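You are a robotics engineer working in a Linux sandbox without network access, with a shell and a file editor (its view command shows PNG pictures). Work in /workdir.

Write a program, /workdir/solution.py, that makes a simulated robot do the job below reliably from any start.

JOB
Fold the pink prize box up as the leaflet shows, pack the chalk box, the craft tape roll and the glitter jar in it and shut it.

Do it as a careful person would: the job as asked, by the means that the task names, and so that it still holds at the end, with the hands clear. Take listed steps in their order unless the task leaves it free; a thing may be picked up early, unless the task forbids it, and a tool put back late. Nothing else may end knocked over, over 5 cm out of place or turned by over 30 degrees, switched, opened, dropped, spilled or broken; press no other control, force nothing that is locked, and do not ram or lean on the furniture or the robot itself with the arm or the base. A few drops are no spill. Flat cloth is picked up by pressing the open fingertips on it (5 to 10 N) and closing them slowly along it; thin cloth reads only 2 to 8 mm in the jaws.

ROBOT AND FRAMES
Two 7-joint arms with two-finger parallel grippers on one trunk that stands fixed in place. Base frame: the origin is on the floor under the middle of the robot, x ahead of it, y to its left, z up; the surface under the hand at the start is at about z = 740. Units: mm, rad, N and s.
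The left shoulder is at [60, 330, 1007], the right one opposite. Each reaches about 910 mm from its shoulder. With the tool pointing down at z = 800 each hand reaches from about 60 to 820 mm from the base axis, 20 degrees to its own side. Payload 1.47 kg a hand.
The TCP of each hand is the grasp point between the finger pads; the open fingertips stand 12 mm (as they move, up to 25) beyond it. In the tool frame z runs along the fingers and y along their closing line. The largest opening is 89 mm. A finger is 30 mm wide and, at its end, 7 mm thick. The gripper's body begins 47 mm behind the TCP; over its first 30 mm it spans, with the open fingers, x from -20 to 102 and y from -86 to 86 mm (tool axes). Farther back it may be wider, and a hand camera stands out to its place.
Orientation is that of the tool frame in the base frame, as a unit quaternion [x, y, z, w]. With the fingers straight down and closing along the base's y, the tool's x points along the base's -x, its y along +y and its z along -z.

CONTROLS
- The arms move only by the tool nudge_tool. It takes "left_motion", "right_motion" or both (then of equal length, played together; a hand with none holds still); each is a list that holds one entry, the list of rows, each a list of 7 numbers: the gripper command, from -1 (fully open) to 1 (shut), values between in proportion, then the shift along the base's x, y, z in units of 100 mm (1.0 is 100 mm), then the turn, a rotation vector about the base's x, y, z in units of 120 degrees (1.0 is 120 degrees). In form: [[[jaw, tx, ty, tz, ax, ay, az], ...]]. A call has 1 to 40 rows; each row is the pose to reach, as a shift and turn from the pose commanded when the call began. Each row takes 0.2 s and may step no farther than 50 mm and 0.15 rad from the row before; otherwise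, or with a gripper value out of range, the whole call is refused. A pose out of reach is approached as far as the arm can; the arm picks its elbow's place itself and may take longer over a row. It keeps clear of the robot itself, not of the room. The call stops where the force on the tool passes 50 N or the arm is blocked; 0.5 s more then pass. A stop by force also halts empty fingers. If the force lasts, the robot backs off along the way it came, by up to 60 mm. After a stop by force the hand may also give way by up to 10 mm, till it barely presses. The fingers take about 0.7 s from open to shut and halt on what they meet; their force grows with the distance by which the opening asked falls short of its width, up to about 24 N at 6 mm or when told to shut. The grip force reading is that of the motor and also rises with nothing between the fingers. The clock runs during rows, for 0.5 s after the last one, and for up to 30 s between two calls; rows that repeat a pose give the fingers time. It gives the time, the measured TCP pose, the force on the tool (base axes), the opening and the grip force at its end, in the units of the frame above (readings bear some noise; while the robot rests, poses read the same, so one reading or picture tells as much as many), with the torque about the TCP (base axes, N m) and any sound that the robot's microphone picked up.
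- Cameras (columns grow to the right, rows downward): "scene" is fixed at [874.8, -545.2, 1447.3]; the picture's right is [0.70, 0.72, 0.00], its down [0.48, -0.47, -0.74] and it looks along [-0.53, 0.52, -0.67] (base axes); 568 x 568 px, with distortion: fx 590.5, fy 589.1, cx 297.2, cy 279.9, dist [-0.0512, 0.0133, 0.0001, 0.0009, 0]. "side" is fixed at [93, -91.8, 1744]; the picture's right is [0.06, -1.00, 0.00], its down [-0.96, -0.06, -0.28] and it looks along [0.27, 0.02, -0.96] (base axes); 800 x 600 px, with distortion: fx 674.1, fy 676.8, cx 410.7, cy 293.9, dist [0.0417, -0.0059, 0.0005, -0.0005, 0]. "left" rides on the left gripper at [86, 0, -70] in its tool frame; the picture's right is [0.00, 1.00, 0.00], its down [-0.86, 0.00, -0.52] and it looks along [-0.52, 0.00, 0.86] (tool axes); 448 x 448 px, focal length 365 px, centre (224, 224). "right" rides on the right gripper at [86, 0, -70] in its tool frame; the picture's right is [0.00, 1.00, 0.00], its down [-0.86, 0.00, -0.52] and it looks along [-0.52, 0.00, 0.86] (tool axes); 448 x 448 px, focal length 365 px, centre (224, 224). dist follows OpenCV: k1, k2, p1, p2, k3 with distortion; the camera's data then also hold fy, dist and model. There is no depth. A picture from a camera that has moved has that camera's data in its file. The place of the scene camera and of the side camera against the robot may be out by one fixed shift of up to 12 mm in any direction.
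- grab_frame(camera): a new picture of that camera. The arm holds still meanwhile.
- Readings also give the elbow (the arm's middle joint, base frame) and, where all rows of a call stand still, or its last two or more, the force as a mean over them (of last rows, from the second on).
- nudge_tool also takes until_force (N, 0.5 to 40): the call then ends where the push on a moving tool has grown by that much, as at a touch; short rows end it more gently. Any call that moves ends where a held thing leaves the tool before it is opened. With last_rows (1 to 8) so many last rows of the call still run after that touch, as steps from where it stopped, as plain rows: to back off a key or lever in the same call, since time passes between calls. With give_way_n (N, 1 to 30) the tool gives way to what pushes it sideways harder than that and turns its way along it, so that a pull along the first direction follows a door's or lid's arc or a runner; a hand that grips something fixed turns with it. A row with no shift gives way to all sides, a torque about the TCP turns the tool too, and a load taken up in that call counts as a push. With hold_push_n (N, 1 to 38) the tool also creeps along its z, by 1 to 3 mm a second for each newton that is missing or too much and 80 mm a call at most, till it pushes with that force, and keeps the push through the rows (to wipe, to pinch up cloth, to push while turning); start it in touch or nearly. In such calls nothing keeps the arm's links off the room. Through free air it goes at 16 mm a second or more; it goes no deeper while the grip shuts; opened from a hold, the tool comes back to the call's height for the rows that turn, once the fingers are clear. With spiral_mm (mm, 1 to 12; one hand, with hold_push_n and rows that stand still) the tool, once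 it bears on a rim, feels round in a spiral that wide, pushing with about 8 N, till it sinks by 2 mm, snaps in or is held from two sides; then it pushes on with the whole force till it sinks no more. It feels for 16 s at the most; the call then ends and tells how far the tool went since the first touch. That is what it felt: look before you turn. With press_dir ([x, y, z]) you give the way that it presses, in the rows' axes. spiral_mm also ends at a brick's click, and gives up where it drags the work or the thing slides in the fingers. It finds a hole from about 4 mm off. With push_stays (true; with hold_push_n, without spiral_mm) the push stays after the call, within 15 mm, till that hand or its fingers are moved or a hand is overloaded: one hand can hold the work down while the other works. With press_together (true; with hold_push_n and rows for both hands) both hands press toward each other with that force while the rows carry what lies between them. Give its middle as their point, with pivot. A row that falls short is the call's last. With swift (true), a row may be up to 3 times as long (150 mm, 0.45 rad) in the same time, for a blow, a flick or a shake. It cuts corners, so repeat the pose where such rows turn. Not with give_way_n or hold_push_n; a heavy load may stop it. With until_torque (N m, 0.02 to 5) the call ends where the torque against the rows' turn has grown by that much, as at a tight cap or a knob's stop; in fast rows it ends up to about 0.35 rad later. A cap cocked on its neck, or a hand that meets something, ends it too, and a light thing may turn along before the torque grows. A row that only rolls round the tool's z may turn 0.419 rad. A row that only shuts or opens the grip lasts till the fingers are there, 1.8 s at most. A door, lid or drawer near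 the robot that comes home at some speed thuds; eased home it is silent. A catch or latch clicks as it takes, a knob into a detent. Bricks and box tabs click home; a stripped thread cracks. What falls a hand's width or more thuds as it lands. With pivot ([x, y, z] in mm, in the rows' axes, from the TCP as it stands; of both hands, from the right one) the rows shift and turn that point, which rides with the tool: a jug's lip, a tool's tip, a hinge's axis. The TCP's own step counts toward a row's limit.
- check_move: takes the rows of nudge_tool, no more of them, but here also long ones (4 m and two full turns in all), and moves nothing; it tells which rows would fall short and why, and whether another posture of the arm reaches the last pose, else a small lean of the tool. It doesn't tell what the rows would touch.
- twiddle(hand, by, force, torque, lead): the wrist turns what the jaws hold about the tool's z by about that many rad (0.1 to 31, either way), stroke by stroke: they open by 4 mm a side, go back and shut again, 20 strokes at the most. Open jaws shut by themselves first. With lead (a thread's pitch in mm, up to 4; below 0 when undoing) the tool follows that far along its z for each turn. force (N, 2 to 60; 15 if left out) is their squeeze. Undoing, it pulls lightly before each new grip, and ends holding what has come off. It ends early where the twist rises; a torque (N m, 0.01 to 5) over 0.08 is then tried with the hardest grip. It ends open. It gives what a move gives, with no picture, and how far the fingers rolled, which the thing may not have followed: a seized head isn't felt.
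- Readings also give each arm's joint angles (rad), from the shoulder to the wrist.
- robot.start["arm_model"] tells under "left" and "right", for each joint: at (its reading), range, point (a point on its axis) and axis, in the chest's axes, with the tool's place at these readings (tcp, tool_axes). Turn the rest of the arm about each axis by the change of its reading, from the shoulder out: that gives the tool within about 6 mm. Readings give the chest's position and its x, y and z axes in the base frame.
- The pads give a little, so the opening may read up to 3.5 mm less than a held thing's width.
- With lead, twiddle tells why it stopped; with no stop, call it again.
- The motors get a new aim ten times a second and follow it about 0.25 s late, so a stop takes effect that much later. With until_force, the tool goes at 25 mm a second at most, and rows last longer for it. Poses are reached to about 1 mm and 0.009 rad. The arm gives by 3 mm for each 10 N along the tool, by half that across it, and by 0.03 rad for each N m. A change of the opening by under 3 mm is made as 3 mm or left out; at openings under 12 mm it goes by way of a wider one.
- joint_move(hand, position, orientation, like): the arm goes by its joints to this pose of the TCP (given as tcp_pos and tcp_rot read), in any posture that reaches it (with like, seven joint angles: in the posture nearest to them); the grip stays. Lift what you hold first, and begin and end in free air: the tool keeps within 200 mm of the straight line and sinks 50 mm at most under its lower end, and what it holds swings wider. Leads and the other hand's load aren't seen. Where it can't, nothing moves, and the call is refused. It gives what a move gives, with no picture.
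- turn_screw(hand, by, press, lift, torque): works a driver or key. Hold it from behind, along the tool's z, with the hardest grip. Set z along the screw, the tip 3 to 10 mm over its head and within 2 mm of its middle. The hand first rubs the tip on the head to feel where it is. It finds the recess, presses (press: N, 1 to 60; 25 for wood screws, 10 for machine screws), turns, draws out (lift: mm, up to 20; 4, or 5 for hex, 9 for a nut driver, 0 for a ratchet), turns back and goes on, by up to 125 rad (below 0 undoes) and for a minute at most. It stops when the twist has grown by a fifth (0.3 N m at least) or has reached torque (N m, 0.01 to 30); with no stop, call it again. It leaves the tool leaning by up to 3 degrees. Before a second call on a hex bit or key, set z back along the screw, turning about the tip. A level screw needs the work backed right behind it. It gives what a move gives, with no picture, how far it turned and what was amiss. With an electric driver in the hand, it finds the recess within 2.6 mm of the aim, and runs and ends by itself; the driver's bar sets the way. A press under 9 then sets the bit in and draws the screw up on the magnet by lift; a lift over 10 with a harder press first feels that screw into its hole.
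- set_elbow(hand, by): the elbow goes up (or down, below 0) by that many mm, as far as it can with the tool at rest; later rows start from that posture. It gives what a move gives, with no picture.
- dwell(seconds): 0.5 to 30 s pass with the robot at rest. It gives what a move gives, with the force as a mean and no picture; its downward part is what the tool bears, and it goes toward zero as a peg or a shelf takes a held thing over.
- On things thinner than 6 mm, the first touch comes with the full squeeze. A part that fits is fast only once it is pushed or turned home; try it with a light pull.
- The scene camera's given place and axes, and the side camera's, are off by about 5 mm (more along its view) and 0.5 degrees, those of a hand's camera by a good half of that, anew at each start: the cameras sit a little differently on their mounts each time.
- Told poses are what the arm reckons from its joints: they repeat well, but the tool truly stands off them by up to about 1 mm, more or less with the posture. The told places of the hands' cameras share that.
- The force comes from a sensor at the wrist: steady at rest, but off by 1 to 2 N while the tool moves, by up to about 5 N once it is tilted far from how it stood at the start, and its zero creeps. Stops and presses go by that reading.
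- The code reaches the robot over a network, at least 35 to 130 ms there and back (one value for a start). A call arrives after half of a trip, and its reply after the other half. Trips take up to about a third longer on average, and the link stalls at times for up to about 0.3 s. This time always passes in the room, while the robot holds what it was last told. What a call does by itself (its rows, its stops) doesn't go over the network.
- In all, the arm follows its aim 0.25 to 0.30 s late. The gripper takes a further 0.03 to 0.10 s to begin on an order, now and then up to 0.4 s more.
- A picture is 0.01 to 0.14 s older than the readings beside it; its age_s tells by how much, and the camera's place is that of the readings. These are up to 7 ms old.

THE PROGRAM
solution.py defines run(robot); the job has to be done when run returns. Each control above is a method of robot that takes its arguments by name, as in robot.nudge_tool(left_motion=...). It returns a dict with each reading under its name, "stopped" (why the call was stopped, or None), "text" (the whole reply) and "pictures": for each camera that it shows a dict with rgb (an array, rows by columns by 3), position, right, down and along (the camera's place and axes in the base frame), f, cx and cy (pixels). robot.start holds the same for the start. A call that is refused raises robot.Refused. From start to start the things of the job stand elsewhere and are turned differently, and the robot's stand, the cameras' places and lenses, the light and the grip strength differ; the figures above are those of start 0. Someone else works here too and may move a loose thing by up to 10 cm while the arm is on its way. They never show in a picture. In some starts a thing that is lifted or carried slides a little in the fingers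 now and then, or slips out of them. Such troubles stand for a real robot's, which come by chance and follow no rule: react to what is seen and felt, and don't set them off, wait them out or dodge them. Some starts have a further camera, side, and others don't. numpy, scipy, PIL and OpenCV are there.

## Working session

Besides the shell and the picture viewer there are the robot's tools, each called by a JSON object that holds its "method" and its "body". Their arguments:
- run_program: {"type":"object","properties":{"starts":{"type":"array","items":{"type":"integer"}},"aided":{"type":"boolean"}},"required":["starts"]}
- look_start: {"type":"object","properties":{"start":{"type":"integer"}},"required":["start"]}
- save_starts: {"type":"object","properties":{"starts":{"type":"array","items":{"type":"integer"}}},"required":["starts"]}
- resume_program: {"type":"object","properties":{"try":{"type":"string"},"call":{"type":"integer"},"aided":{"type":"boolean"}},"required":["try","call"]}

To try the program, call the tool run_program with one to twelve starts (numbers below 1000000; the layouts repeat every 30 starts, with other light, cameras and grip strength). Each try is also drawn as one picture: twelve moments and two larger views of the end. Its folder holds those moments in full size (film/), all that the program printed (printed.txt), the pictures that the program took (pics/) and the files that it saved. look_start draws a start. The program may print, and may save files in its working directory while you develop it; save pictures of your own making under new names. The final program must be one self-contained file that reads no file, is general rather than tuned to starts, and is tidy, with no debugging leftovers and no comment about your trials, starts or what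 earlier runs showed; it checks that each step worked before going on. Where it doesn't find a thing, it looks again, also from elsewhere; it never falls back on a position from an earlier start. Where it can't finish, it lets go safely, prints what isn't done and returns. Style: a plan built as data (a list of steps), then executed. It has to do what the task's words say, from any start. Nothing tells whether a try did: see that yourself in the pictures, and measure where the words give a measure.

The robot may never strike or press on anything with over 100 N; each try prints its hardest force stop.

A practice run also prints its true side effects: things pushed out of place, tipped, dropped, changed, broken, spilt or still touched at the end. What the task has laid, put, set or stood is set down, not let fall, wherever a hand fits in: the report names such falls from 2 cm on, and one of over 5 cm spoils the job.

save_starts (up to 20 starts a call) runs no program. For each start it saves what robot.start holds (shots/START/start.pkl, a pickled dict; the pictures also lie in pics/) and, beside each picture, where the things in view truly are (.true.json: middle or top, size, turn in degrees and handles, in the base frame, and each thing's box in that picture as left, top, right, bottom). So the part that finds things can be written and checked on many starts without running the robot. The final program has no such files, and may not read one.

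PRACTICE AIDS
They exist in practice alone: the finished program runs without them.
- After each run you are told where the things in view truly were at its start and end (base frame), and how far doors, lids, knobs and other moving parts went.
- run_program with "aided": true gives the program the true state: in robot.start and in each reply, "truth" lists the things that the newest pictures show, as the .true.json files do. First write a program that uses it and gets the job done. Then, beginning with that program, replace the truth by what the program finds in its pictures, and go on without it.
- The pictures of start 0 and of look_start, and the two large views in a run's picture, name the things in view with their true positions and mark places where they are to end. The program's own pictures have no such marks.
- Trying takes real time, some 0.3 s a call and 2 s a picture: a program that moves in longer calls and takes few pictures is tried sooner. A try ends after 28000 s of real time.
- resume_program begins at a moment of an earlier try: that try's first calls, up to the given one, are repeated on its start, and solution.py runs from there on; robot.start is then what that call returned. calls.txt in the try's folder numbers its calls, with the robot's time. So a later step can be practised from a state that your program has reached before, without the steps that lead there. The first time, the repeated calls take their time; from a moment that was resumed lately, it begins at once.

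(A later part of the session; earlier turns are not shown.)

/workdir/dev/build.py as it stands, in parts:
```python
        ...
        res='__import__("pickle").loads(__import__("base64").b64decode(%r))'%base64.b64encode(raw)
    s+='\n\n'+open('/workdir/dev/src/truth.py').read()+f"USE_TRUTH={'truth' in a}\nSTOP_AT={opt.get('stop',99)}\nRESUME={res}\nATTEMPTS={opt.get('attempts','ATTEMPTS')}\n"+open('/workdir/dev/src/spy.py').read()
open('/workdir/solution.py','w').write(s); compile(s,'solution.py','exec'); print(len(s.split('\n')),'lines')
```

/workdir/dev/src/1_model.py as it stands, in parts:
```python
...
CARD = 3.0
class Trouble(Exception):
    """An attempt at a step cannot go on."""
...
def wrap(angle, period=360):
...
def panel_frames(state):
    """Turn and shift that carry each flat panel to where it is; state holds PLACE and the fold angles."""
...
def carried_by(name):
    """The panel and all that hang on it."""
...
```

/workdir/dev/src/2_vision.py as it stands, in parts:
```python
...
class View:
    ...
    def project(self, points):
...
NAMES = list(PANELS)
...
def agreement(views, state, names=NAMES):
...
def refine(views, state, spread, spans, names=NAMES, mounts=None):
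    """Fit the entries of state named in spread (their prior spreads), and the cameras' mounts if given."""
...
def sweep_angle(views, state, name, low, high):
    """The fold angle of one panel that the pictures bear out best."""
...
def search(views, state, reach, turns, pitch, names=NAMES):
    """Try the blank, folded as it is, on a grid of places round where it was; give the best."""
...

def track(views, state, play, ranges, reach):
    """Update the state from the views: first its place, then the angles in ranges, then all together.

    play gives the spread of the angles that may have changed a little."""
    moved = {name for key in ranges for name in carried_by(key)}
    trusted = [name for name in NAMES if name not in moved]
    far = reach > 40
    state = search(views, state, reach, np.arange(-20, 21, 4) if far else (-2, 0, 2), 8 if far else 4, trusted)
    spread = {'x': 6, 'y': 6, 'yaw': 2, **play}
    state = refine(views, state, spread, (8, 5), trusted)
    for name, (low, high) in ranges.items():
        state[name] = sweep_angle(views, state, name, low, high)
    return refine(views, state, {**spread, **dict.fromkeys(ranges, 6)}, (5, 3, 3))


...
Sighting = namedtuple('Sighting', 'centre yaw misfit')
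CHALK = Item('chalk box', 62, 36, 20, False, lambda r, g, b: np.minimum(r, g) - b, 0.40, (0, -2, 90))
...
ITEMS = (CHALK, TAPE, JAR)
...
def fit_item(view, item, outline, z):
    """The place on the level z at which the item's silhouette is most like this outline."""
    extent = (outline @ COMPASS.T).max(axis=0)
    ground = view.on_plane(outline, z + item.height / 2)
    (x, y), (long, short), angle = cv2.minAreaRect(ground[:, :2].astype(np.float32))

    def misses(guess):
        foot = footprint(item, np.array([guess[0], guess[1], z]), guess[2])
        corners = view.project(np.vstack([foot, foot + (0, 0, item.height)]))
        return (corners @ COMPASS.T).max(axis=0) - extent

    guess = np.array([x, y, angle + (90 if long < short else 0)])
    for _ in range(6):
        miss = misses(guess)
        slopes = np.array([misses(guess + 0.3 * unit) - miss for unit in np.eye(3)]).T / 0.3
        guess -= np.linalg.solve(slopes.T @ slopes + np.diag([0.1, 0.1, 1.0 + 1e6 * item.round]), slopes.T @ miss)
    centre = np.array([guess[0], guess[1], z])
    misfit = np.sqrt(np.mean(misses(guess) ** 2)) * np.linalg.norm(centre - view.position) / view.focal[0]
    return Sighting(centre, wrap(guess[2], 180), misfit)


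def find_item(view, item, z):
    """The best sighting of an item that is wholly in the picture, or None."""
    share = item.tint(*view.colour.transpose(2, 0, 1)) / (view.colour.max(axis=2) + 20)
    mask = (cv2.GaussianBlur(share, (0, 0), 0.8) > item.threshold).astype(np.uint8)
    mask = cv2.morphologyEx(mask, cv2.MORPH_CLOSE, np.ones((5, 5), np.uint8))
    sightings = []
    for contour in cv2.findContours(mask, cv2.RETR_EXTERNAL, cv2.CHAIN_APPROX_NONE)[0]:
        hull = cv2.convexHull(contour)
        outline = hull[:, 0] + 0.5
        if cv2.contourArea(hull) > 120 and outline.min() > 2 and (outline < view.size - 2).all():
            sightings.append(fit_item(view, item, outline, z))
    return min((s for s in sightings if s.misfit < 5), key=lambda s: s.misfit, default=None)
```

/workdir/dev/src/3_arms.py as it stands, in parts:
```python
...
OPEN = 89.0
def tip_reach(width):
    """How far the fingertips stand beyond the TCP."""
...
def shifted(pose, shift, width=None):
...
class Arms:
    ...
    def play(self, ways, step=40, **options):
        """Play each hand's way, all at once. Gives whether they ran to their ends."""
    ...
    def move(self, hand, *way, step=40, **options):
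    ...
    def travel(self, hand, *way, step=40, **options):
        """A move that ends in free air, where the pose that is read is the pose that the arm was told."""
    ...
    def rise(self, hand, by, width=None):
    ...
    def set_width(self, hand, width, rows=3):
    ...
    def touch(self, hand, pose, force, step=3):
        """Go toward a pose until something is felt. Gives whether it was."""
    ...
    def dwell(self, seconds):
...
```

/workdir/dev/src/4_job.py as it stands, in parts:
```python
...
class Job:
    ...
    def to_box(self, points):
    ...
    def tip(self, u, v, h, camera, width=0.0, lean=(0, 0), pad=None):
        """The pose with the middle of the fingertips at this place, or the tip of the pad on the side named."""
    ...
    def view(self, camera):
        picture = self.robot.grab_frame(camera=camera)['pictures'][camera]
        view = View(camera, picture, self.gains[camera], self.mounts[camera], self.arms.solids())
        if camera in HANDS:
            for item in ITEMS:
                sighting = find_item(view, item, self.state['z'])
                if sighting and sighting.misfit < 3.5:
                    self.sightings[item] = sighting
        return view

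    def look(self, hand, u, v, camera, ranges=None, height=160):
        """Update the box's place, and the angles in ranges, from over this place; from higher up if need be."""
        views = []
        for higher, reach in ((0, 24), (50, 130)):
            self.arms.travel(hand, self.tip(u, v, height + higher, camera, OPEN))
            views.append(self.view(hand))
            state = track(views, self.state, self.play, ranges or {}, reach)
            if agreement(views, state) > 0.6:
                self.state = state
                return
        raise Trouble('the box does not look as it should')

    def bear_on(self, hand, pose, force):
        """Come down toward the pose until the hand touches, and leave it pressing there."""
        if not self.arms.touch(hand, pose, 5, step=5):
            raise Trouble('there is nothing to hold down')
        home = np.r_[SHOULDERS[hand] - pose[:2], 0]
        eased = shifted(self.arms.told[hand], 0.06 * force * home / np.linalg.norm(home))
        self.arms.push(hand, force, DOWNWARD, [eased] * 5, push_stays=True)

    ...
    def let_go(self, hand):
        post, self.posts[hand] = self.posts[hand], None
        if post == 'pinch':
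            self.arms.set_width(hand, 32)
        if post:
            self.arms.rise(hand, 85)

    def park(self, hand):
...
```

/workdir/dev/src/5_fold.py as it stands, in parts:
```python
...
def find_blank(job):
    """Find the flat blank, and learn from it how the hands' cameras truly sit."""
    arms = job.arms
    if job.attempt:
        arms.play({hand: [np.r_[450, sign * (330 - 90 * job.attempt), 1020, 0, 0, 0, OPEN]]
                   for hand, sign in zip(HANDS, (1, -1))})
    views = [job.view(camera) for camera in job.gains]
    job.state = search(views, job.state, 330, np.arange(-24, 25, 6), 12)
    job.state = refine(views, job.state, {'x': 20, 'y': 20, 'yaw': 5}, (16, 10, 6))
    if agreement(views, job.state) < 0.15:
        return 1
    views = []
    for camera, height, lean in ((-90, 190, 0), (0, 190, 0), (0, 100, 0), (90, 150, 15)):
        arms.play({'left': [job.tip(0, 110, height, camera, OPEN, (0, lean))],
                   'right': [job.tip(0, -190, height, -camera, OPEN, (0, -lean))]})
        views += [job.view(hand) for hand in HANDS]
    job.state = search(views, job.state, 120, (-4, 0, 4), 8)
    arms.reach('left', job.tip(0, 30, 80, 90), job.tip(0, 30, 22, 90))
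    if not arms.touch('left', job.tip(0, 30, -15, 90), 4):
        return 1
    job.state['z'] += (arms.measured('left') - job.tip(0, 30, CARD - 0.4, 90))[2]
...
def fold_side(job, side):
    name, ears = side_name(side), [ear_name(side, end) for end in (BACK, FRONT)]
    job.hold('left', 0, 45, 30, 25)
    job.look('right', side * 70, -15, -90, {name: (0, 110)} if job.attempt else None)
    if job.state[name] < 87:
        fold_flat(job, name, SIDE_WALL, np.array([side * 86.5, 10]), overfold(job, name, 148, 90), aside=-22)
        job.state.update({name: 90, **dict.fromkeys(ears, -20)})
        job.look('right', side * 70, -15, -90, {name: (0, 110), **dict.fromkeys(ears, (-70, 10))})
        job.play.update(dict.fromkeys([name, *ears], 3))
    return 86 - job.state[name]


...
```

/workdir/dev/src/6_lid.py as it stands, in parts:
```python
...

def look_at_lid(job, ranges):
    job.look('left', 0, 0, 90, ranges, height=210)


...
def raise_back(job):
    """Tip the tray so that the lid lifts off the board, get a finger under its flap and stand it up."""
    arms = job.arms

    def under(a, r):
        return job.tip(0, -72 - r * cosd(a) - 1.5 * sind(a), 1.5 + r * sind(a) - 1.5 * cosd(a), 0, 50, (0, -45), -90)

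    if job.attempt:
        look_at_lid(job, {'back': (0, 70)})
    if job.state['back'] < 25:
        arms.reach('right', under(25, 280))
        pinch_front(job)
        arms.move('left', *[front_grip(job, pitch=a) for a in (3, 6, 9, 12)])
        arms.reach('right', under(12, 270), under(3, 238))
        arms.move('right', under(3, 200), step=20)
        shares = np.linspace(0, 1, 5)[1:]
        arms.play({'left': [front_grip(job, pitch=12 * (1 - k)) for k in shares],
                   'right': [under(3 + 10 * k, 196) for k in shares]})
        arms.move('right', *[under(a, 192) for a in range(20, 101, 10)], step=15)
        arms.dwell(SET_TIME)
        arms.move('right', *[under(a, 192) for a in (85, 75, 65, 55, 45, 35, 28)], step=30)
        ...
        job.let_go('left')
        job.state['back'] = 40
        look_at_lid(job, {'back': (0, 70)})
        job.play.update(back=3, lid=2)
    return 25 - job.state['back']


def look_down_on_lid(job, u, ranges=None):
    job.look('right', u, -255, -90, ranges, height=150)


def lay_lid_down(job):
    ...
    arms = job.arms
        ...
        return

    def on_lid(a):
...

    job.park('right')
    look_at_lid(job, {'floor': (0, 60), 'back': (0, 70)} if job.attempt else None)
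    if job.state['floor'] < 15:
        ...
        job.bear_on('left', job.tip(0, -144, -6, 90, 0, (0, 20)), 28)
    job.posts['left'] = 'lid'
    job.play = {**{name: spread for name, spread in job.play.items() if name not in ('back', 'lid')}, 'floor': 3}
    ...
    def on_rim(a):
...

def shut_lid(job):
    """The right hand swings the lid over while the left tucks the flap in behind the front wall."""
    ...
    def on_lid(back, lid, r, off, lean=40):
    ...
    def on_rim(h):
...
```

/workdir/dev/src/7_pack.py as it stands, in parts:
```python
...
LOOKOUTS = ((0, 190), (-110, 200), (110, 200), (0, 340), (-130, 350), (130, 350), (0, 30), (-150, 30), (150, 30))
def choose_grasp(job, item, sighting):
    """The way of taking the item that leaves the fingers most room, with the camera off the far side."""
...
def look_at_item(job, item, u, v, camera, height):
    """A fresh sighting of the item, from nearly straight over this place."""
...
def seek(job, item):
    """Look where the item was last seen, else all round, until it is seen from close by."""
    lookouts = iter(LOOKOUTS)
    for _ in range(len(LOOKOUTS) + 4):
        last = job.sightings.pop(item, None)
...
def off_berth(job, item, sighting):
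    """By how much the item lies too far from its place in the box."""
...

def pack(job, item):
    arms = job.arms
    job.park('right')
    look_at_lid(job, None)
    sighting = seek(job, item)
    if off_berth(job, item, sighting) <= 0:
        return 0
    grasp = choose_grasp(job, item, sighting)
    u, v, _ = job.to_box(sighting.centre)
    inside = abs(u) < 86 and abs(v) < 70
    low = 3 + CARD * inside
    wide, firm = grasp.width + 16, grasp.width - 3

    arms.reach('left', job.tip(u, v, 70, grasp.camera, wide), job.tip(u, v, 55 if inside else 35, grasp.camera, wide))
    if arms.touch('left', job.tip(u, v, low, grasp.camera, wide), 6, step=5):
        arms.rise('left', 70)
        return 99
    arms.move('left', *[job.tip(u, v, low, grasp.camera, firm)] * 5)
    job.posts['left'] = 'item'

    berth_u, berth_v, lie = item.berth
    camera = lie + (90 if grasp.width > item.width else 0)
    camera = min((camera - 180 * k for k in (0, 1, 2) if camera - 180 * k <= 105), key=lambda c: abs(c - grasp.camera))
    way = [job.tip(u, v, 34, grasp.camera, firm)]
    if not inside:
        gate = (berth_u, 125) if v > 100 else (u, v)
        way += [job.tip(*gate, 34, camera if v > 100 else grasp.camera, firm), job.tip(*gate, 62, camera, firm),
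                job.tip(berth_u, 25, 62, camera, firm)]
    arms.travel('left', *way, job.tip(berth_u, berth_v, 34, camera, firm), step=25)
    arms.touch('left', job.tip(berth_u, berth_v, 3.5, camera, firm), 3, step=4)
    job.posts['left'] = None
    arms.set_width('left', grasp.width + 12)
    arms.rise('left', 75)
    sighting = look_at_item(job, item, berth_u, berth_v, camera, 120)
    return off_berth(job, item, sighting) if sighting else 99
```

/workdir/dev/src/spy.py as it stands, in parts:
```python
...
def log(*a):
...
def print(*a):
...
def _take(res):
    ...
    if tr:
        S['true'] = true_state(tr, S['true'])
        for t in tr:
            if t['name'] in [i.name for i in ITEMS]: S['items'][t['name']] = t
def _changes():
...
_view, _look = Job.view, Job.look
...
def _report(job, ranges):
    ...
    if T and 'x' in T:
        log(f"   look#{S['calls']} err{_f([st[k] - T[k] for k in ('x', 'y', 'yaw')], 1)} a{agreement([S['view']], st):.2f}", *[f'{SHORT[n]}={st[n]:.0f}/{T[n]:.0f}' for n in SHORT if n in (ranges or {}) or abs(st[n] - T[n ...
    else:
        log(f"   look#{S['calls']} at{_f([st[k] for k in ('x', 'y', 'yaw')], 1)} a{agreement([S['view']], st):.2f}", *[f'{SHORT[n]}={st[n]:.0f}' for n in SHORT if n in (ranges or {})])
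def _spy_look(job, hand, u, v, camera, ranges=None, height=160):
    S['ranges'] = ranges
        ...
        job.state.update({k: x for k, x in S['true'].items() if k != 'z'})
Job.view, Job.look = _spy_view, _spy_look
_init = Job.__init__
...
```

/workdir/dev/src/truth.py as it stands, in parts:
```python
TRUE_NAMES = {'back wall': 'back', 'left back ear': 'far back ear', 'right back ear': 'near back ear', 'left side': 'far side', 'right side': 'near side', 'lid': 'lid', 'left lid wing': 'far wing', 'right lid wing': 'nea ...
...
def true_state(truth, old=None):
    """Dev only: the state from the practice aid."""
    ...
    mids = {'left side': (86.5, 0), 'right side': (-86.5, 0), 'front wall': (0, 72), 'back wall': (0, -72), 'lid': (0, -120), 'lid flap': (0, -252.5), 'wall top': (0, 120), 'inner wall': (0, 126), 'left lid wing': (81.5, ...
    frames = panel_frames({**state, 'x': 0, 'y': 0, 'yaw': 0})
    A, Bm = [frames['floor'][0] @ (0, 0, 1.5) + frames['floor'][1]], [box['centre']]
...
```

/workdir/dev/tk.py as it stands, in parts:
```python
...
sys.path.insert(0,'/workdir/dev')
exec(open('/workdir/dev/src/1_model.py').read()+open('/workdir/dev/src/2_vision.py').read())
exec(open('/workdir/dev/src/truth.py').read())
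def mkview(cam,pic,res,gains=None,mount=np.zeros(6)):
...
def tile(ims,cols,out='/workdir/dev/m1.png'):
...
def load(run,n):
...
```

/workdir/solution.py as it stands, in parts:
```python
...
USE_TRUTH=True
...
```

```bash
cd /workdir && python3 - <<'E'
import re
def sub(p,a,b,n=1):
    s=open(p).read(); assert s.count(a)>=1,(p,a); open(p,'w').write(s.replace(a,b) if n==0 else s.replace(a,b,n))
V='dev/src/2_vision.py'; J='dev/src/4_job.py'; L='dev/src/6_lid.py'; P='dev/src/7_pack.py'; F='dev/src/5_fold.py'
s=open(V).read(); a=s.index('def track('); b=s.index('# -----',a)
open(V,'w').write(s[:a]+'''def track(views, state, play, guess, reach):
    """Update the state from the views: first its place, then the unknown angles, then all together.

    guess gives a value or a range for some angles; play the spread of those that may have changed a little."""
    ranges = {name: value for name, value in guess.items() if isinstance(value, tuple)}
    state = {**state, **{name: value for name, value in guess.items() if name not in ranges}}
    moved = {name for key in ranges for name in carried_by(key)}
    trusted = [name for name in NAMES if name not in moved]
    far = reach > 40
    state = search(views, state, reach, np.arange(-20, 21, 4) if far else (-2, 0, 2), 8 if far else 4, trusted)
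    spread = {'x': 6, 'y': 6, 'yaw': 2, **{name: value for name, value in play.items() if name not in guess}}
    state = refine(views, state, spread, (8, 5), trusted)
    for name, (low, high) in ranges.items():
        state[name] = sweep_angle(views, state, name, low, high)
    return refine(views, state, {**spread, **dict.fromkeys(ranges, 6)}, (5, 3, 3))


'''+s[b:])
s=open(J).read(); a=s.index('    def look('); b=s.index('    def bear_on')
open(J,'w').write(s[:a]+'''    def look(self, hand, u, v, camera, *guesses, height=160):
        """Update the state by the guess that fits best, from over this place; from higher up if need be."""
        views = []
        for higher, reach in ((0, 24), (50, 130)):
            self.arms.travel(hand, self.tip(u, v, height + higher, camera, OPEN))
            views.append(self.view(hand))
            states = [track(views, self.state, self.play, guess, reach) for guess in guesses or [{}]]
            fits = [agreement(views, state) for state in states]
            if max(fits) > 0.6:
                self.state = states[np.argmax(fits)]
                return
        raise Trouble('the box does not look as it should')

'''+s[b:])
sub(J,'''        if post == 'pinch':
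            self.arms.set_width(hand, 32)
''','''        if post == 'item':
            here = self.arms.told[hand]
            self.arms.touch(hand, shifted(here, (0, 0, self.state['z'] + tip_reach(here[6]) + 3.5 - here[2])), 3, step=4)
            self.arms.set_width(hand, here[6] + 15)
        if post == 'pinch':
            self.arms.set_width(hand, 32)
''')
sub(F,"if job.attempt else None","if job.attempt else {}",0)
sub(L,"if job.attempt else None)","if job.attempt else {})",0)
sub(L,'''def look_at_lid(job, ranges):
    job.look('left', 0, 0, 90, ranges, height=210)
''','''UPRIGHT = {'floor': 0, 'back': (0, 70)}
ROCKED = {'back': 0, 'floor': (15, 60)}


def look_at_lid(job, *guesses):
    job.look('left', 0, 0, 90, *guesses, height=210)
''')
sub(L,'''    if job.attempt:
        look_at_lid(job, {'back': (0, 70)})
''','''    if job.attempt:
        look_at_lid(job, UPRIGHT)
''')
sub(L,'''        job.state['back'] = 40
        look_at_lid(job, {'back': (0, 70)})
''','''        job.state['back'] = 40
        look_at_lid(job, UPRIGHT)
''')
sub(L,'''def look_down_on_lid(job, u, ranges=None):
    job.look('right', u, -255, -90, ranges, height=150)''','''def look_down_on_lid(job, u, guess):
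    job.look('right', u, -255, -90, guess, height=150)''')
s=open(L).read(); a=s.index("    look_at_lid(job, {'floor': (0, 60), 'back': (0, 70)} if"); b=s.index("    job.posts['left'] = 'lid'")
open(L,'w').write(s[:a]+'''    if job.attempt:
        look_at_lid(job, UPRIGHT, ROCKED)
    if job.state['floor'] < 15:
        arms.reach('left', job.tip(0, 40, 130, 90, 0, (0, 20)), on_lid(85))
        arms.move('left', *[on_lid(a) for a in range(70, 9, -10)], step=12)
        job.state.update(floor=job.state['back'], back=0.0, lid=0.0)
    else:
        arms.reach('left', job.tip(0, -130, 190, 90, 0, (0, 20)), job.tip(0, -160, 25, 90, 0, (0, 20)))
    job.bear_on('left', job.tip(0, -160, -6, 90, 0, (0, 20)), 28)
'''+s[b:])
s=open(L).read(); a=s.index("    job.play.update(back=3, lid=2)\n    look_at_lid(job, {'floor'"); b=s.index("def shut_lid")
open(L,'w').write(s[:a]+'''    look_at_lid(job, UPRIGHT, ROCKED)
    rock = job.state['floor']
    if rock > 5:
        arms.reach('left', shifted(on_rim(rock + 6), (0, 0, 30)), on_rim(rock + 4))
        arms.move('left', *[on_rim(a) for a in np.linspace(rock, 0, 7)], step=10)
        arms.dwell(2)
        arms.travel('left', job.tip(0, 80, 100, 90))
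        look_at_lid(job, UPRIGHT, ROCKED)
    job.play.pop('floor', None)
    job.play.update(back=3, lid=2)
    return job.state['floor'] - 5


'''+s[b:])
s=open(P).read(); a=s.index("def pack(job")
open(P,'w').write(s[:a]+'''def pack(job, item):
    arms = job.arms
    job.park('right')
    look_at_lid(job)
    sighting = seek(job, item)
    if off_berth(job, item, sighting) <= 0:
        return 0
    grasp = choose_grasp(job, item, sighting)
    u, v, _ = job.to_box(sighting.centre)
    inside = abs(u) < 86 and abs(v) < 70
    low = 3 + CARD * inside
    wide, firm = grasp.width + 16, grasp.width - 3

    arms.reach('left', job.tip(u, v, 70, grasp.camera, wide), job.tip(u, v, 55 if inside else 35, grasp.camera, wide))
    if arms.touch('left', job.tip(u, v, low, grasp.camera, wide), 6, step=5):
        arms.rise('left', 70)
        return np.inf
    arms.move('left', *[job.tip(u, v, low, grasp.camera, firm)] * 5)
    job.posts['left'] = 'item'

    berth_u, berth_v, lie = item.berth
    camera = lie + (90 if grasp.width > item.width else 0)
    camera = min((camera - 180 * k for k in (0, 1, 2) if camera - 180 * k <= 105), key=lambda c: abs(c - grasp.camera))
    way = [job.tip(u, v, 34, grasp.camera, firm)]
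    if not inside:
        gate = (berth_u, 125) if v > 100 else (u, v)
        way += [job.tip(*gate, 34, camera if v > 100 else grasp.camera, firm), job.tip(*gate, 66, camera, firm),
                job.tip(berth_u, 25, 66, camera, firm)]
    for pose in (*way, job.tip(berth_u, berth_v, 34, camera, firm)):
        arms.travel('left', pose, step=25)
        if arms.reading['left_grip_force'] < 3.5:
            job.posts['left'] = None
            arms.rise('left', 60)
            return np.inf
    job.let_go('left')
    sighting = look_at_item(job, item, berth_u, berth_v, camera, 120)
    return off_berth(job, item, sighting) if sighting else np.inf


''')
S='dev/src/spy.py'
s=open(S).read(); a=s.index("def _spy_look"); b=s.index("Job.view, Job.look =")
open(S,'w').write(s[:a]+'''def _spy_look(job, hand, u, v, camera, *guesses, height=160):
    S['ranges'] = guesses
    ranges = {k: x for g in guesses for k, x in g.items() if isinstance(x, tuple)}
    try:
        _look(job, hand, u, v, camera, *guesses, height=height)
    except Trouble:
        log('   look failed')
        if not (USE_TRUTH and S['true']): raise
    finally:
        S['ranges'] = None
        _report(job, ranges)
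    if USE_TRUTH and S['true']:
        job.state.update({k: x for k, x in S['true'].items() if k in ('x', 'y', 'yaw', 'floor') or k in S['fresh']})
'''+s[b:])
sub(S,"        S['true'] = true_state(tr, S['true'])\n","        S['true'] = true_state(tr, S['true'])\n        S['fresh'] = [TRUE_NAMES[n] for n in [t['name'].replace('pink prize box ', '') for t in tr] if n in TRUE_NAMES]\n")
sub(S,"if n in (ranges or {}) or abs(st[n] - T[n]) > 2.5","if n in (ranges or {}) or (abs(st[n] - T[n]) > 2.5 and n in S['fresh'])")
T='dev/src/truth.py'
sub(T,'''    frames = panel_frames({**state, 'x': 0''','''    if 'back wall' not in by:
        mids = {k: p for k, p in mids.items() if k in ('left side', 'right side', 'front wall', 'wall top', 'inner wall')}
    if 'front wall' not in by:
        mids = {k: p for k, p in mids.items() if k not in ('wall top', 'inner wall')}
    if 'lid' not in by: mids.pop('lid flap', None)
    if 'wall top' not in by: mids.pop('inner wall', None)
    frames = panel_frames({**state, 'x': 0''')
E
python3 dev/build.py spy truth from=33:14 attempts=2
```

```text
resume 033_start1 call 306
1495 lines
```

{"method": "resume_program", "body": {"try": "033_start1", "call": 306, "aided": true}}

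```text
start 1: the program ran to its end; ended at 743 s after 81 calls; force stops 0; side effects: none; picture: runs/034_start1/film.png
truly, at the start (base frame, mm): pink prize box middle [523.0, -214.0, 749.0], turned 176.0 degrees; chalk box middle [562.0, 198.0, 758.0], turned 138.0 degrees; pink prize box inside top [523.0, -216.0, 751.0], turned 176.0 degrees; craft tape roll middle [613.0, 76.0, 758.0], turned 156.0 degrees; glitter jar middle [350.0, 37.0, 760.0], turned -173.0 degrees; pink prize box right side middle [413.0, -207.0, 749.0], turned to 0.0 degrees (shut 90.0, open 0.0); pink prize box right back ear middle [407.0, -302.0, 749.0], turned to 0.0 degrees (shut 90.0, open 0.0); pink prize box inner wall middle [533.0, -64.0, 749.0], turned to 0.0 degrees (shut 90.0, open 0.0); pink prize box right front ear middle [419.0, -110.0, 749.0], turned to -0.0 degrees (shut 90.0, open 0.0); pink prize box wall top middle [531.0, -91.0, 749.0], turned to -0.0 degrees (shut 90.0, open 0.0); pink prize box back wall middle [517.0, -310.0, 749.0], turned to -0.0 degrees (shut 90.0, open 0.0); project board middle [510.0, -155.0, 744.0], turned -90.0 degrees; pink prize box front wall middle [530.0, -119.0, 749.0], turned to -0.0 degrees (shut 90.0, open 0.0); pink prize box right lid wing middle [411.0, -396.0, 749.0], turned to 0.0 degrees (shut 90.0, open 0.0); pink prize box lid middle [511.0, -400.0, 749.0], turned to 0.0 degrees (shut 90.0, open 0.0); pink prize box left side middle [634.0, -221.0, 749.0], turned to 0.0 degrees (shut 90.0, open 0.0)
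truly, at the end (base frame, mm): pink prize box middle [522.0, -90.0, 749.0], turned 176.0 degrees; chalk box middle [565.0, 196.0, 758.0], turned 138.0 degrees; pink prize box inside top [522.0, -92.0, 751.0], turned 176.0 degrees; craft tape roll middle [616.0, 74.0, 758.0], turned 156.0 degrees; glitter jar middle [353.0, 35.0, 760.0], turned -173.0 degrees; pink prize box lid flap middle [508.0, -294.0, 888.0], turned to 59.4 degrees (shut 90.0, open 0.0); pink prize box lid middle [511.0, -247.0, 825.0], turned to -0.0 degrees (shut 90.0, open 0.0); pink prize box left lid wing middle [593.0, -243.0, 841.0], turned to 91.4 degrees (shut 90.0, open 0.0); pink prize box wall top middle [527.0, -21.0, 798.0], turned to 86.8 degrees (shut 90.0, open 0.0); pink prize box front wall middle [527.0, -18.0, 774.0], turned to 89.4 degrees (shut 90.0, open 0.0); pink prize box inner wall middle [526.0, -25.0, 774.0], turned to 92.3 degrees (shut 90.0, open 0.0); pink prize box left front ear middle [584.0, -26.0, 774.0], turned to 89.6 degrees (shut 90.0, open 0.0); pink prize box right front ear middle [469.0, -18.0, 774.0], turned to 89.6 degrees (shut 90.0, open 0.0); pink prize box back wall middle [516.0, -179.0, 765.0], turned to 41.2 degrees (shut 90.0, open 0.0); pink prize box right side middle [435.0, -84.0, 774.0], turned to 89.8 degrees (shut 90.0, open 0.0); pink prize box left side middle [608.0, -96.0, 774.0], turned to 89.1 degrees (shut 90.0, open 0.0)
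truly, parts that move: pink prize box right side turns from 90 (shut) to 0 (open) degrees: 0 at the start, 0 to 91.3 on the way, 89.8 at the end; pink prize box right back ear turns from 90 (shut) to 0 (open) degrees: 0 at the start, 0 to 87.8 on the way, 87.1 at the end; pink prize box inner wall turns from 90 (shut) to 0 (open) degrees: 0 at the start, 0 to 108.8 on the way, 92.3 at the end; pink prize box right front ear turns from 90 (shut) to 0 (open) degrees: -0 at the start, -0 to 91.4 on the way, 89.6 at the end; pink prize box wall top turns from 90 (shut) to 0 (open) degrees: -0 at the start, -0 to 96.7 on the way, 86.8 at the end; pink prize box back wall turns from 90 (shut) to 0 (open) degrees: -0 at the start, -0.3 to 90.5 on the way, 41.2 at the end; pink prize box front wall turns from 90 (shut) to 0 (open) degrees: -0 at the start, -0 to 90.6 on the way, 89.4 at the end; pink prize box right lid wing turns from 90 (shut) to 0 (open) degrees: 0 at the start, 0 to 151.3 on the way, 90.3 at the end
pack the chalk box: the chalk box is nowhere to be seen
pack the chalk box: the chalk box is nowhere to be seen
Not done: pack the chalk box; pack the craft tape roll; pack the glitter jar; shut the lid
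```

```bash
cd /workdir && cut -c1-180 runs/034_start1/log.txt | head -60; ls runs/034_start1 | head -50 | tr '\n' ' '
```

```text
== 14 set the box on its floor try 0 call 306 t=621
#307 set_tray_:1111 park:678 r(-0.2,-354.5,189.4) F(0,-0,1) w50 | bF=87 bN=87 SF=89 SN=90 wF=91 wN=90 F=89 flap=59 T=87 I=92 fF=90 fN=90 rock=39 ~=522,-91,-4.0 ch=565,196,758,t0 cr
#308 set_tray_:1114 rise:555 l(-5.4,-154.6,12.6) F(-0,-0,-0) w0 g20 el1131 | 
#309 set_tray_:1115 l(0.1,-149.3,189.6) F(-0,-0,0) w0 g21 | 
#310 _spy_look:1453 look:633 l(-0.0,0.6,210.2) F(0,0,1) w89 | 
   look#311 err(-0.1,1.6,0.1) a0.86 B=0/0 rock=41/39
#312 set_tray_:1119 l(-0.3,-1.2,139.5) F(-0,-0,0) w0 g23 | 
#313 set_tray_:1120 l(-0.3,72.1,54.5) F(0,0,0) w0 g22 | rock=0 ~=522,-90,-4.0
#314 set_tray_:1121 dwell:577 | 
#315 set_tray_:1122 l(-0.8,79.8,100.0) F(0,0,-0) w0 g23 | 
#316 _spy_look:1453 look:633 l(-0.3,-0.1,208.9) F(-0,0,0) w89 | 
   look#317 err(-0.0,0.0,-0.1) a0.89 B=42/0 rock=0/0
   -> miss -5.0
== 15 pack the chalk box try 0 call 317 t=642
#318 pack:1248 park:678 r(-0.0,-354.3,189.9) F(0,0,1) w50 | 
#319 _spy_look:1453 look:633 l(-0.3,-0.8,209.0) F(0,-0,0) w89 | 
   look#320 err(-0.1,-0.6,-0.1) a0.93
#321 seek:1230 look_at_i:1216 l(-5.8,310.6,120.2) F(-0,-0,0) w89 | B=41
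#323 seek:1237 look_at_i:1216 l(0.5,250.4,199.9) F(-0,0,0) w89 | 
#325 seek:1230 look_at_i:1216 l(-5.7,309.7,119.8) F(0,0,0) w89 | 
#327 seek:1237 look_at_i:1216 l(-109.8,260.6,200.1) F(-0,0,0) w89 | 
#329 seek:1230 look_at_i:1216 l(-5.4,311.0,119.8) F(0,0,0) w89 | 
#331 seek:1237 look_at_i:1216 l(110.2,260.2,200.1) F(0,0,0) w89 | 
#333 seek:1237 look_at_i:1216 l(-0.7,399.4,200.2) F(-0,-0,-0) w89 | 
#335 seek:1237 look_at_i:1216 l(-130.5,409.6,200.1) F(-0,0,-0) w89 | 
#337 seek:1237 look_at_i:1216 l(130.2,410.3,201.2) F(0,0,0) w89 | 
#339 seek:1237 look_at_i:1216 l(0.2,90.9,199.9) F(-0,0,0) w89 | 
#341 seek:1230 look_at_i:1216 l(-4.4,310.2,120.0) F(0,0,0) w89 | 
#343 seek:1237 look_at_i:1216 l(-149.3,90.3,198.9) F(-0,-0,1) w89 | 
#345 seek:1237 look_at_i:1216 l(136.3,89.3,200.2) F(0,-0,0) w89 el1099 |  left hand out of reach, approached as far as the arm can: row 8 (row 8: the arm is stretched; short by 13.
!! pack the chalk box: the chalk box is nowhere to be seen
#347 stand_cle:685 rise:555 l(136.4,89.5,200.2) F(0,-0,0) w89 el1099 | 
#348 stand_cle:685 rise:555 r(0.0,-354.8,189.8) F(0,-0,1) w50 | 
#349 stand_cle:687 park:678 l(-0.0,265.4,189.7) F(-0,0,0) w50 | 
#350 stand_cle:687 park:678 r(-0.0,-354.6,189.8) F(0,-0,1) w50 | 
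#351 refit:693 l(0.8,131.0,219.4) F(0,-0,0) w89 | 
#353 refit:693 r(0.8,-200.3,220.0) F(1,0,1) w88 | 
== 15 pack the chalk box try 1 call 354 t=695
#355 pack:1248 park:678 r(-0.5,-355.3,190.4) F(0,-0,1) w50 | 
#356 _spy_look:1453 look:633 l(0.1,0.7,209.2) F(0,-0,0) w89 | 
   look#357 err(-0.2,-1.1,-0.1) a0.94
#358 seek:1230 look_at_i:1216 l(-4.0,308.7,120.6) F(-0,0,0) w89 | 
#360 seek:1237 look_at_i:1216 l(0.3,249.3,200.0) F(-0,-0,-0) w89 | 
#362 seek:1230 look_at_i:1216 l(-4.7,309.4,120.0) F(-0,-0,0) w89 | 
#364 seek:1237 look_at_i:1216 l(-110.4,259.8,200.0) F(0,0,-0) w89 | 
#366 seek:1230 look_at_i:1216 l(-5.3,310.6,120.9) F(0,-0,-0) w89 | 
#368 seek:1237 look_at_i:1216 l(110.0,260.3,200.1) F(-0,0,1) w89 | 
#370 seek:1237 look_at_i:1216 l(-0.3,400.0,199.8) F(-0,-0,0) w89 | 
#372 seek:1237 look_at_i:1216 l(-130.2,409.3,199.1) F(-0,0,0) w89 | 
#374 seek:1237 look_at_i:1216 l(129.2,410.9,200.5) F(-0,-0,0) w89 | 
#376 seek:1237 look_at_i:1216 l(0.3,90.9,200.0) F(-0,0,-0) w89 | 
#378 seek:1230 look_at_i:1216 l(-4.2,309.7,120.0) F(-0,0,0) w89 | 
#380 seek:1237 look_at_i:1216 l(-149.6,90.8,199.3) F(-0,-0,0) w89 | 
#382 seek:1237 look_at_i:1216 l(136.7,89.9,200.2) F(-0,0,0) w89 el1101 |  left hand out of reach, approached as far as the arm can: row 8 (row 8: the arm is stretched; short by 13.
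!! pack the chalk box: the chalk box is nowhere to be seen
#384 stand_cle:685 rise:555 l(136.6,90.2,200.2) F(-0,0,0) w89 el1100 | 
#385 stand_cle:685 rise:555 r(-1.7,-356.3,190.2) F(0,-0,1) w50 | 
#386 stand_cle:687 park:678 l(-0.3,265.0,189.0) F(-0,0,0) w50 | 
#387 stand_cle:687 park:678 r(0.3,-354.9,190.1) F(0,0,1) w50 | 
!! Not done: pack the chalk box; pack the craft tape roll; pack the glitter jar; shut the lid
at_14.pkl at_15.pkl calls.txt film film.png log.txt pics printed.txt solution.py v_311_left.pkl v_317_left.pkl v_320_left.pkl v_322_left.pkl v_324_left.pkl v_326_left.pkl v_328_left.pkl v_330_left.pkl v_332_left.pkl v_334_left.pkl v_336_left.pkl v_338_left.pkl v_340_left.pkl v_342_left.pkl v_344_left.pkl v_346_left.pkl v_352_left.pkl v_354_right.pkl v_357_left.pkl v_359_left.pkl v_361_left.pkl v_363_left.pkl v_365_left.pkl v_367_left.pkl v_369_left.pkl v_371_left.pkl v_373_left.pkl v_375_left.pkl v_377_left.pkl v_379_left.pkl v_381_left.pkl v_383_left.pkl 
```

```bash
cd /workdir && cat > /tmp/a.py <<'E'
from tk import *
ims=[load(34,n)['view'].rgb[:,:,::-1] for n in (322,324,311,317)]
tile(ims,4)
E
PYTHONPATH=dev python3 /tmp/a.py
```

```text
Traceback (most recent call last):
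  File "/tmp/a.py", line 1, in <module>
    from tk import *
  File "/workdir/dev/tk.py", line 1, in <module>
    import sys,pickle,glob,time,numpy as np,cv2
ModuleNotFoundError: No module named 'cv2'
```

View /workdir/dev/m1.png

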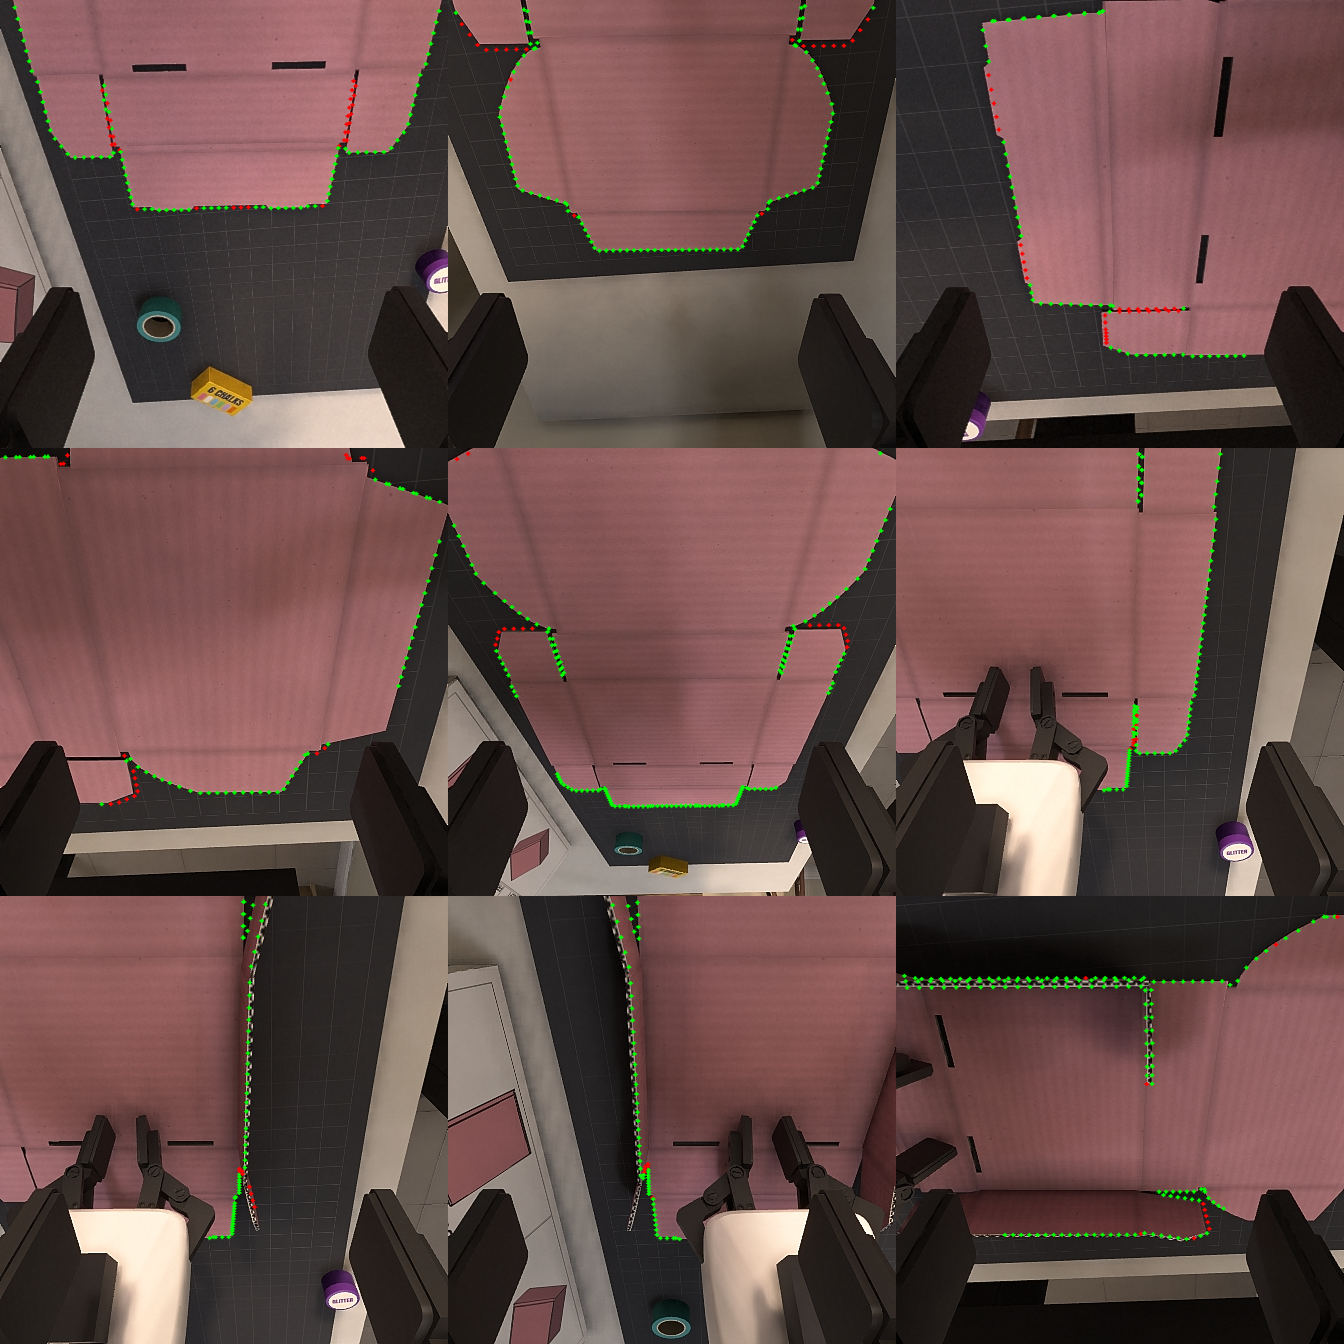

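```bash
cd /workdir/dev && echo $PYTHONPATH && cat > a.py <<'E'
from tk import *
ims=[load(34,n)['view'].rgb[:,:,::-1] for n in (322,324,311,317)]
tile(ims,4)
v=load(34,322)['view']
share = CHALK.tint(*v.colour.transpose(2, 0, 1)) / (v.colour.max(axis=2) + 20)
mask = (cv2.GaussianBlur(share, (0, 0), 0.8) > CHALK.threshold).astype(np.uint8)
mask = cv2.morphologyEx(mask, cv2.MORPH_CLOSE, np.ones((5, 5), np.uint8))
for c in cv2.findContours(mask, cv2.RETR_EXTERNAL, cv2.CHAIN_APPROX_NONE)[0]:
    h=cv2.convexHull(c)
    if cv2.contourArea(h)>120: print(cv2.contourArea(h), cv2.boundingRect(h), fit_item(v,CHALK,h[:,0]+.5,747.7))
E
python3 a.py
```

```text
7748.0 (182, 42, 81, 130) Sighting(centre=array([563.83172989, 191.66805883, 747.7       ]), yaw=np.float64(-32.57060368465514), misfit=np.float64(6.311955732020167))
```

View /workdir/dev/m1.png

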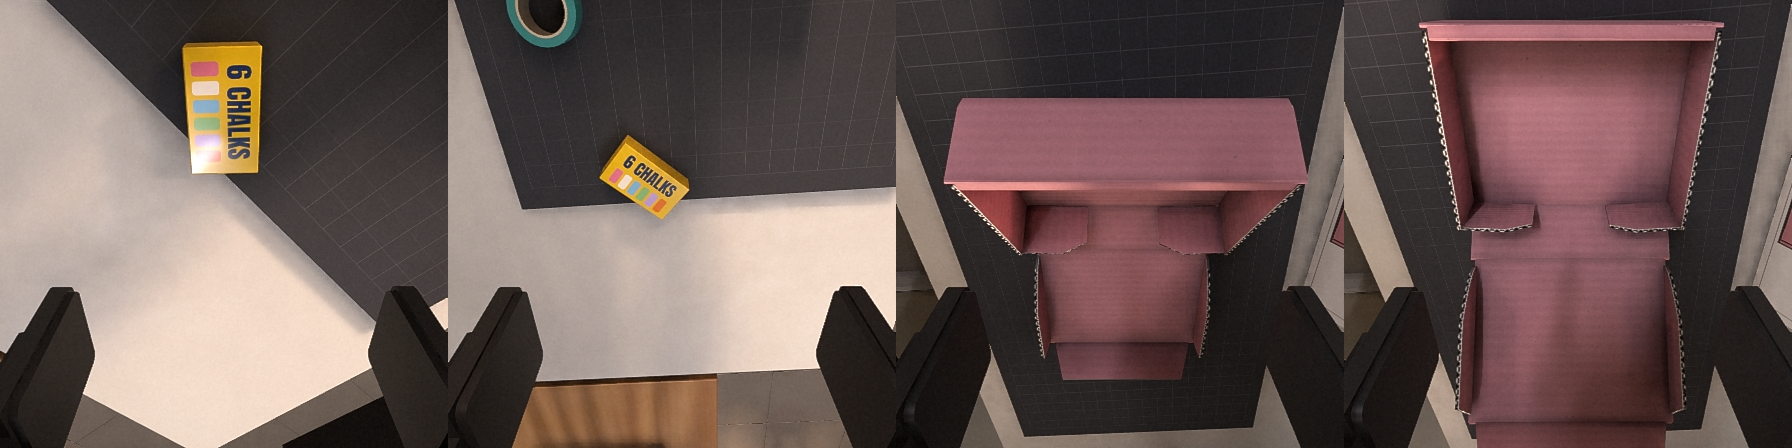

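```bash
cd /workdir && cat > dev/ed.py <<'E'
V='/workdir/dev/src/2_vision.py'; J='/workdir/dev/src/4_job.py'; L='/workdir/dev/src/6_lid.py'; P='/workdir/dev/src/7_pack.py'; F='/workdir/dev/src/5_fold.py'
M='/workdir/dev/src/1_model.py'; A='/workdir/dev/src/3_arms.py'; PL='/workdir/dev/src/8_plan.py'; S='/workdir/dev/src/spy.py'
def sub(p,a,b,n=1):
    s=open(p).read(); assert s.count(a)>=1,(p,a); assert n==0 or s.count(a)==1,('many',a); open(p,'w').write(s.replace(a,b))
def cut(p,start,end,new):
    """replace from start up to (not including) end"""
    s=open(p).read(); a=s.index(start); b=s.index(end,a+1) if end else len(s); open(p,'w').write(s[:a]+new+s[b:])
E
cd dev && python3 - <<'E'
from ed import *
cut(V,"    guess = np.array([x, y, angle","def find_item",'''    guess = np.array([x, y, angle + (90 if long < short else 0)])
    grain = np.linalg.norm(ground.mean(axis=0) - view.position) / view.focal[0]
    for tolerance in (4, 3, 2, 1.5, 1, 1, 1, 1):
        miss = misses(guess)
        slopes = np.array([misses(guess + 0.3 * unit) - miss for unit in np.eye(3)]).T / 0.3
        weighed = slopes.T / (1 + (miss * grain / tolerance) ** 2)
        guess -= np.linalg.solve(weighed @ slopes + np.diag([0.1, 0.1, 0.1 + 1e6 * item.round]), weighed @ miss)
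    misfit = np.percentile(abs(misses(guess)), 75) * grain
    return Sighting(np.array([guess[0], guess[1], z]), wrap(guess[2], 180), misfit)


''')
sub(V,'''is most like this outline."""''','''is most like this outline.

    Glare may have taken a corner off the outline, so large misses count for little."""''')
cut(P,"    for _ in range(len(LOOKOUTS) + 4):","            if sighting and",'''    for turn in (0, -50, 50) * 5:
        last = job.sightings.pop(item, None)
        if last:
            u, v, _ = job.to_box(last.centre)
            camera = np.clip(choose_grasp(job, item, last).camera + turn, -190, 100)
            sighting = look_at_item(job, item, u, v, camera, 120)
''')
E
cat > it.py <<'E'
from tk import *
import json
rows={i.name:[] for i in ITEMS}
def note(v,true,tag):
    for i in ITEMS:
        if i.name not in true: continue
        t=true[i.name]; s=find_item(v,i,748.); p=v.project(np.array(t['centre'],float)); inside=(p>45).all() and (p<v.size-45).all() and p[1]<290
        if s: rows[i.name].append((np.linalg.norm(s.centre[:2]-t['centre'][:2]),abs(wrap(s.yaw-t['yaw'],180))*(not i.round),s.misfit,tag))
        elif inside: print('missed',i.name,tag,p.round())
for f in sorted(glob.glob('/workdir/runs/0[3-9]*/v_*.pkl')):
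    d=pickle.load(open(f,'rb')); cam=f.split('_')[-1][:-4]
    if cam in('left','right') and d['items'] and (len(sys.argv)<2 or f.split('/')[-2][:3]>=sys.argv[1]): note(mkview(cam,d['pic'],d['res'],d['gains'],d['mount']),d['items'],f[14:17]+f[-14:-4])
if len(sys.argv)<2:
  for k in range(30):
    st=pickle.load(open(f'/workdir/shots/{k}/start.pkl','rb'))
    for cam in ('left',):
        tr=json.load(open(glob.glob(f'/workdir/shots/{k}/pics/*{cam}*.true.json')[0])); tr=tr['things'] if isinstance(tr,dict) else tr
        note(mkview(cam,st['pictures'][cam],st),{t['name']:t for t in tr},f'shot{k}')
for n,r in rows.items():
    a=np.array([x[:3] for x in r]); print(n,len(r),'med',np.median(a,0).round(1),'p90',np.percentile(a,90,0).round(1))
    for x in sorted(r,key=lambda x:-x[0])[:3]+sorted(r,key=lambda x:-x[2])[:3]: print('   ',np.round(x[:3],1),x[3])
E
python3 it.py
```

```text
missed chalk box 034v_332_left [335. 167.]
missed chalk box 034v_369_left [334. 170.]
missed glitter jar shot8 [216. 220.]
missed glitter jar shot11 [182. 206.]
missed chalk box shot12 [169. 260.]
missed chalk box shot19 [150. 211.]
chalk box 34 med [2.1 1.3 2.9] p90 [5.7 3.3 3.9]
    [7.6 1.5 3.5] shot9
    [7.3 0.4 2.9] shot14
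    [5.9 1.8 3. ] shot27
    [2.5 5.2 5. ] 033v_212_left
    [3.  5.4 4.2] 031v_027_left
    [2.1 5.7 4. ] 031v_006_left
craft tape roll 35 med [2.3 0.  0.9] p90 [5.1 0.  1.6]
    [7.1 0.  1.4] shot23
    [6.8 0.  0.7] shot7
    [6.  0.  0.9] shot14
    [3.8 0.  2.2] shot26
    [5.3 0.  2. ] shot21
    [2.5 0.  1.8] shot28
glitter jar 29 med [3.  0.  1.5] p90 [5.4 0.  2.6]
    [8.5 0.  0.6] shot23
    [6.1 0.  1.6] shot14
    [5.5 0.  0.9] shot22
    [3.5 0.  3. ] 031v_024_left
    [3.2 0.  2.8] shot6
    [1.7 0.  2.6] shot21
```

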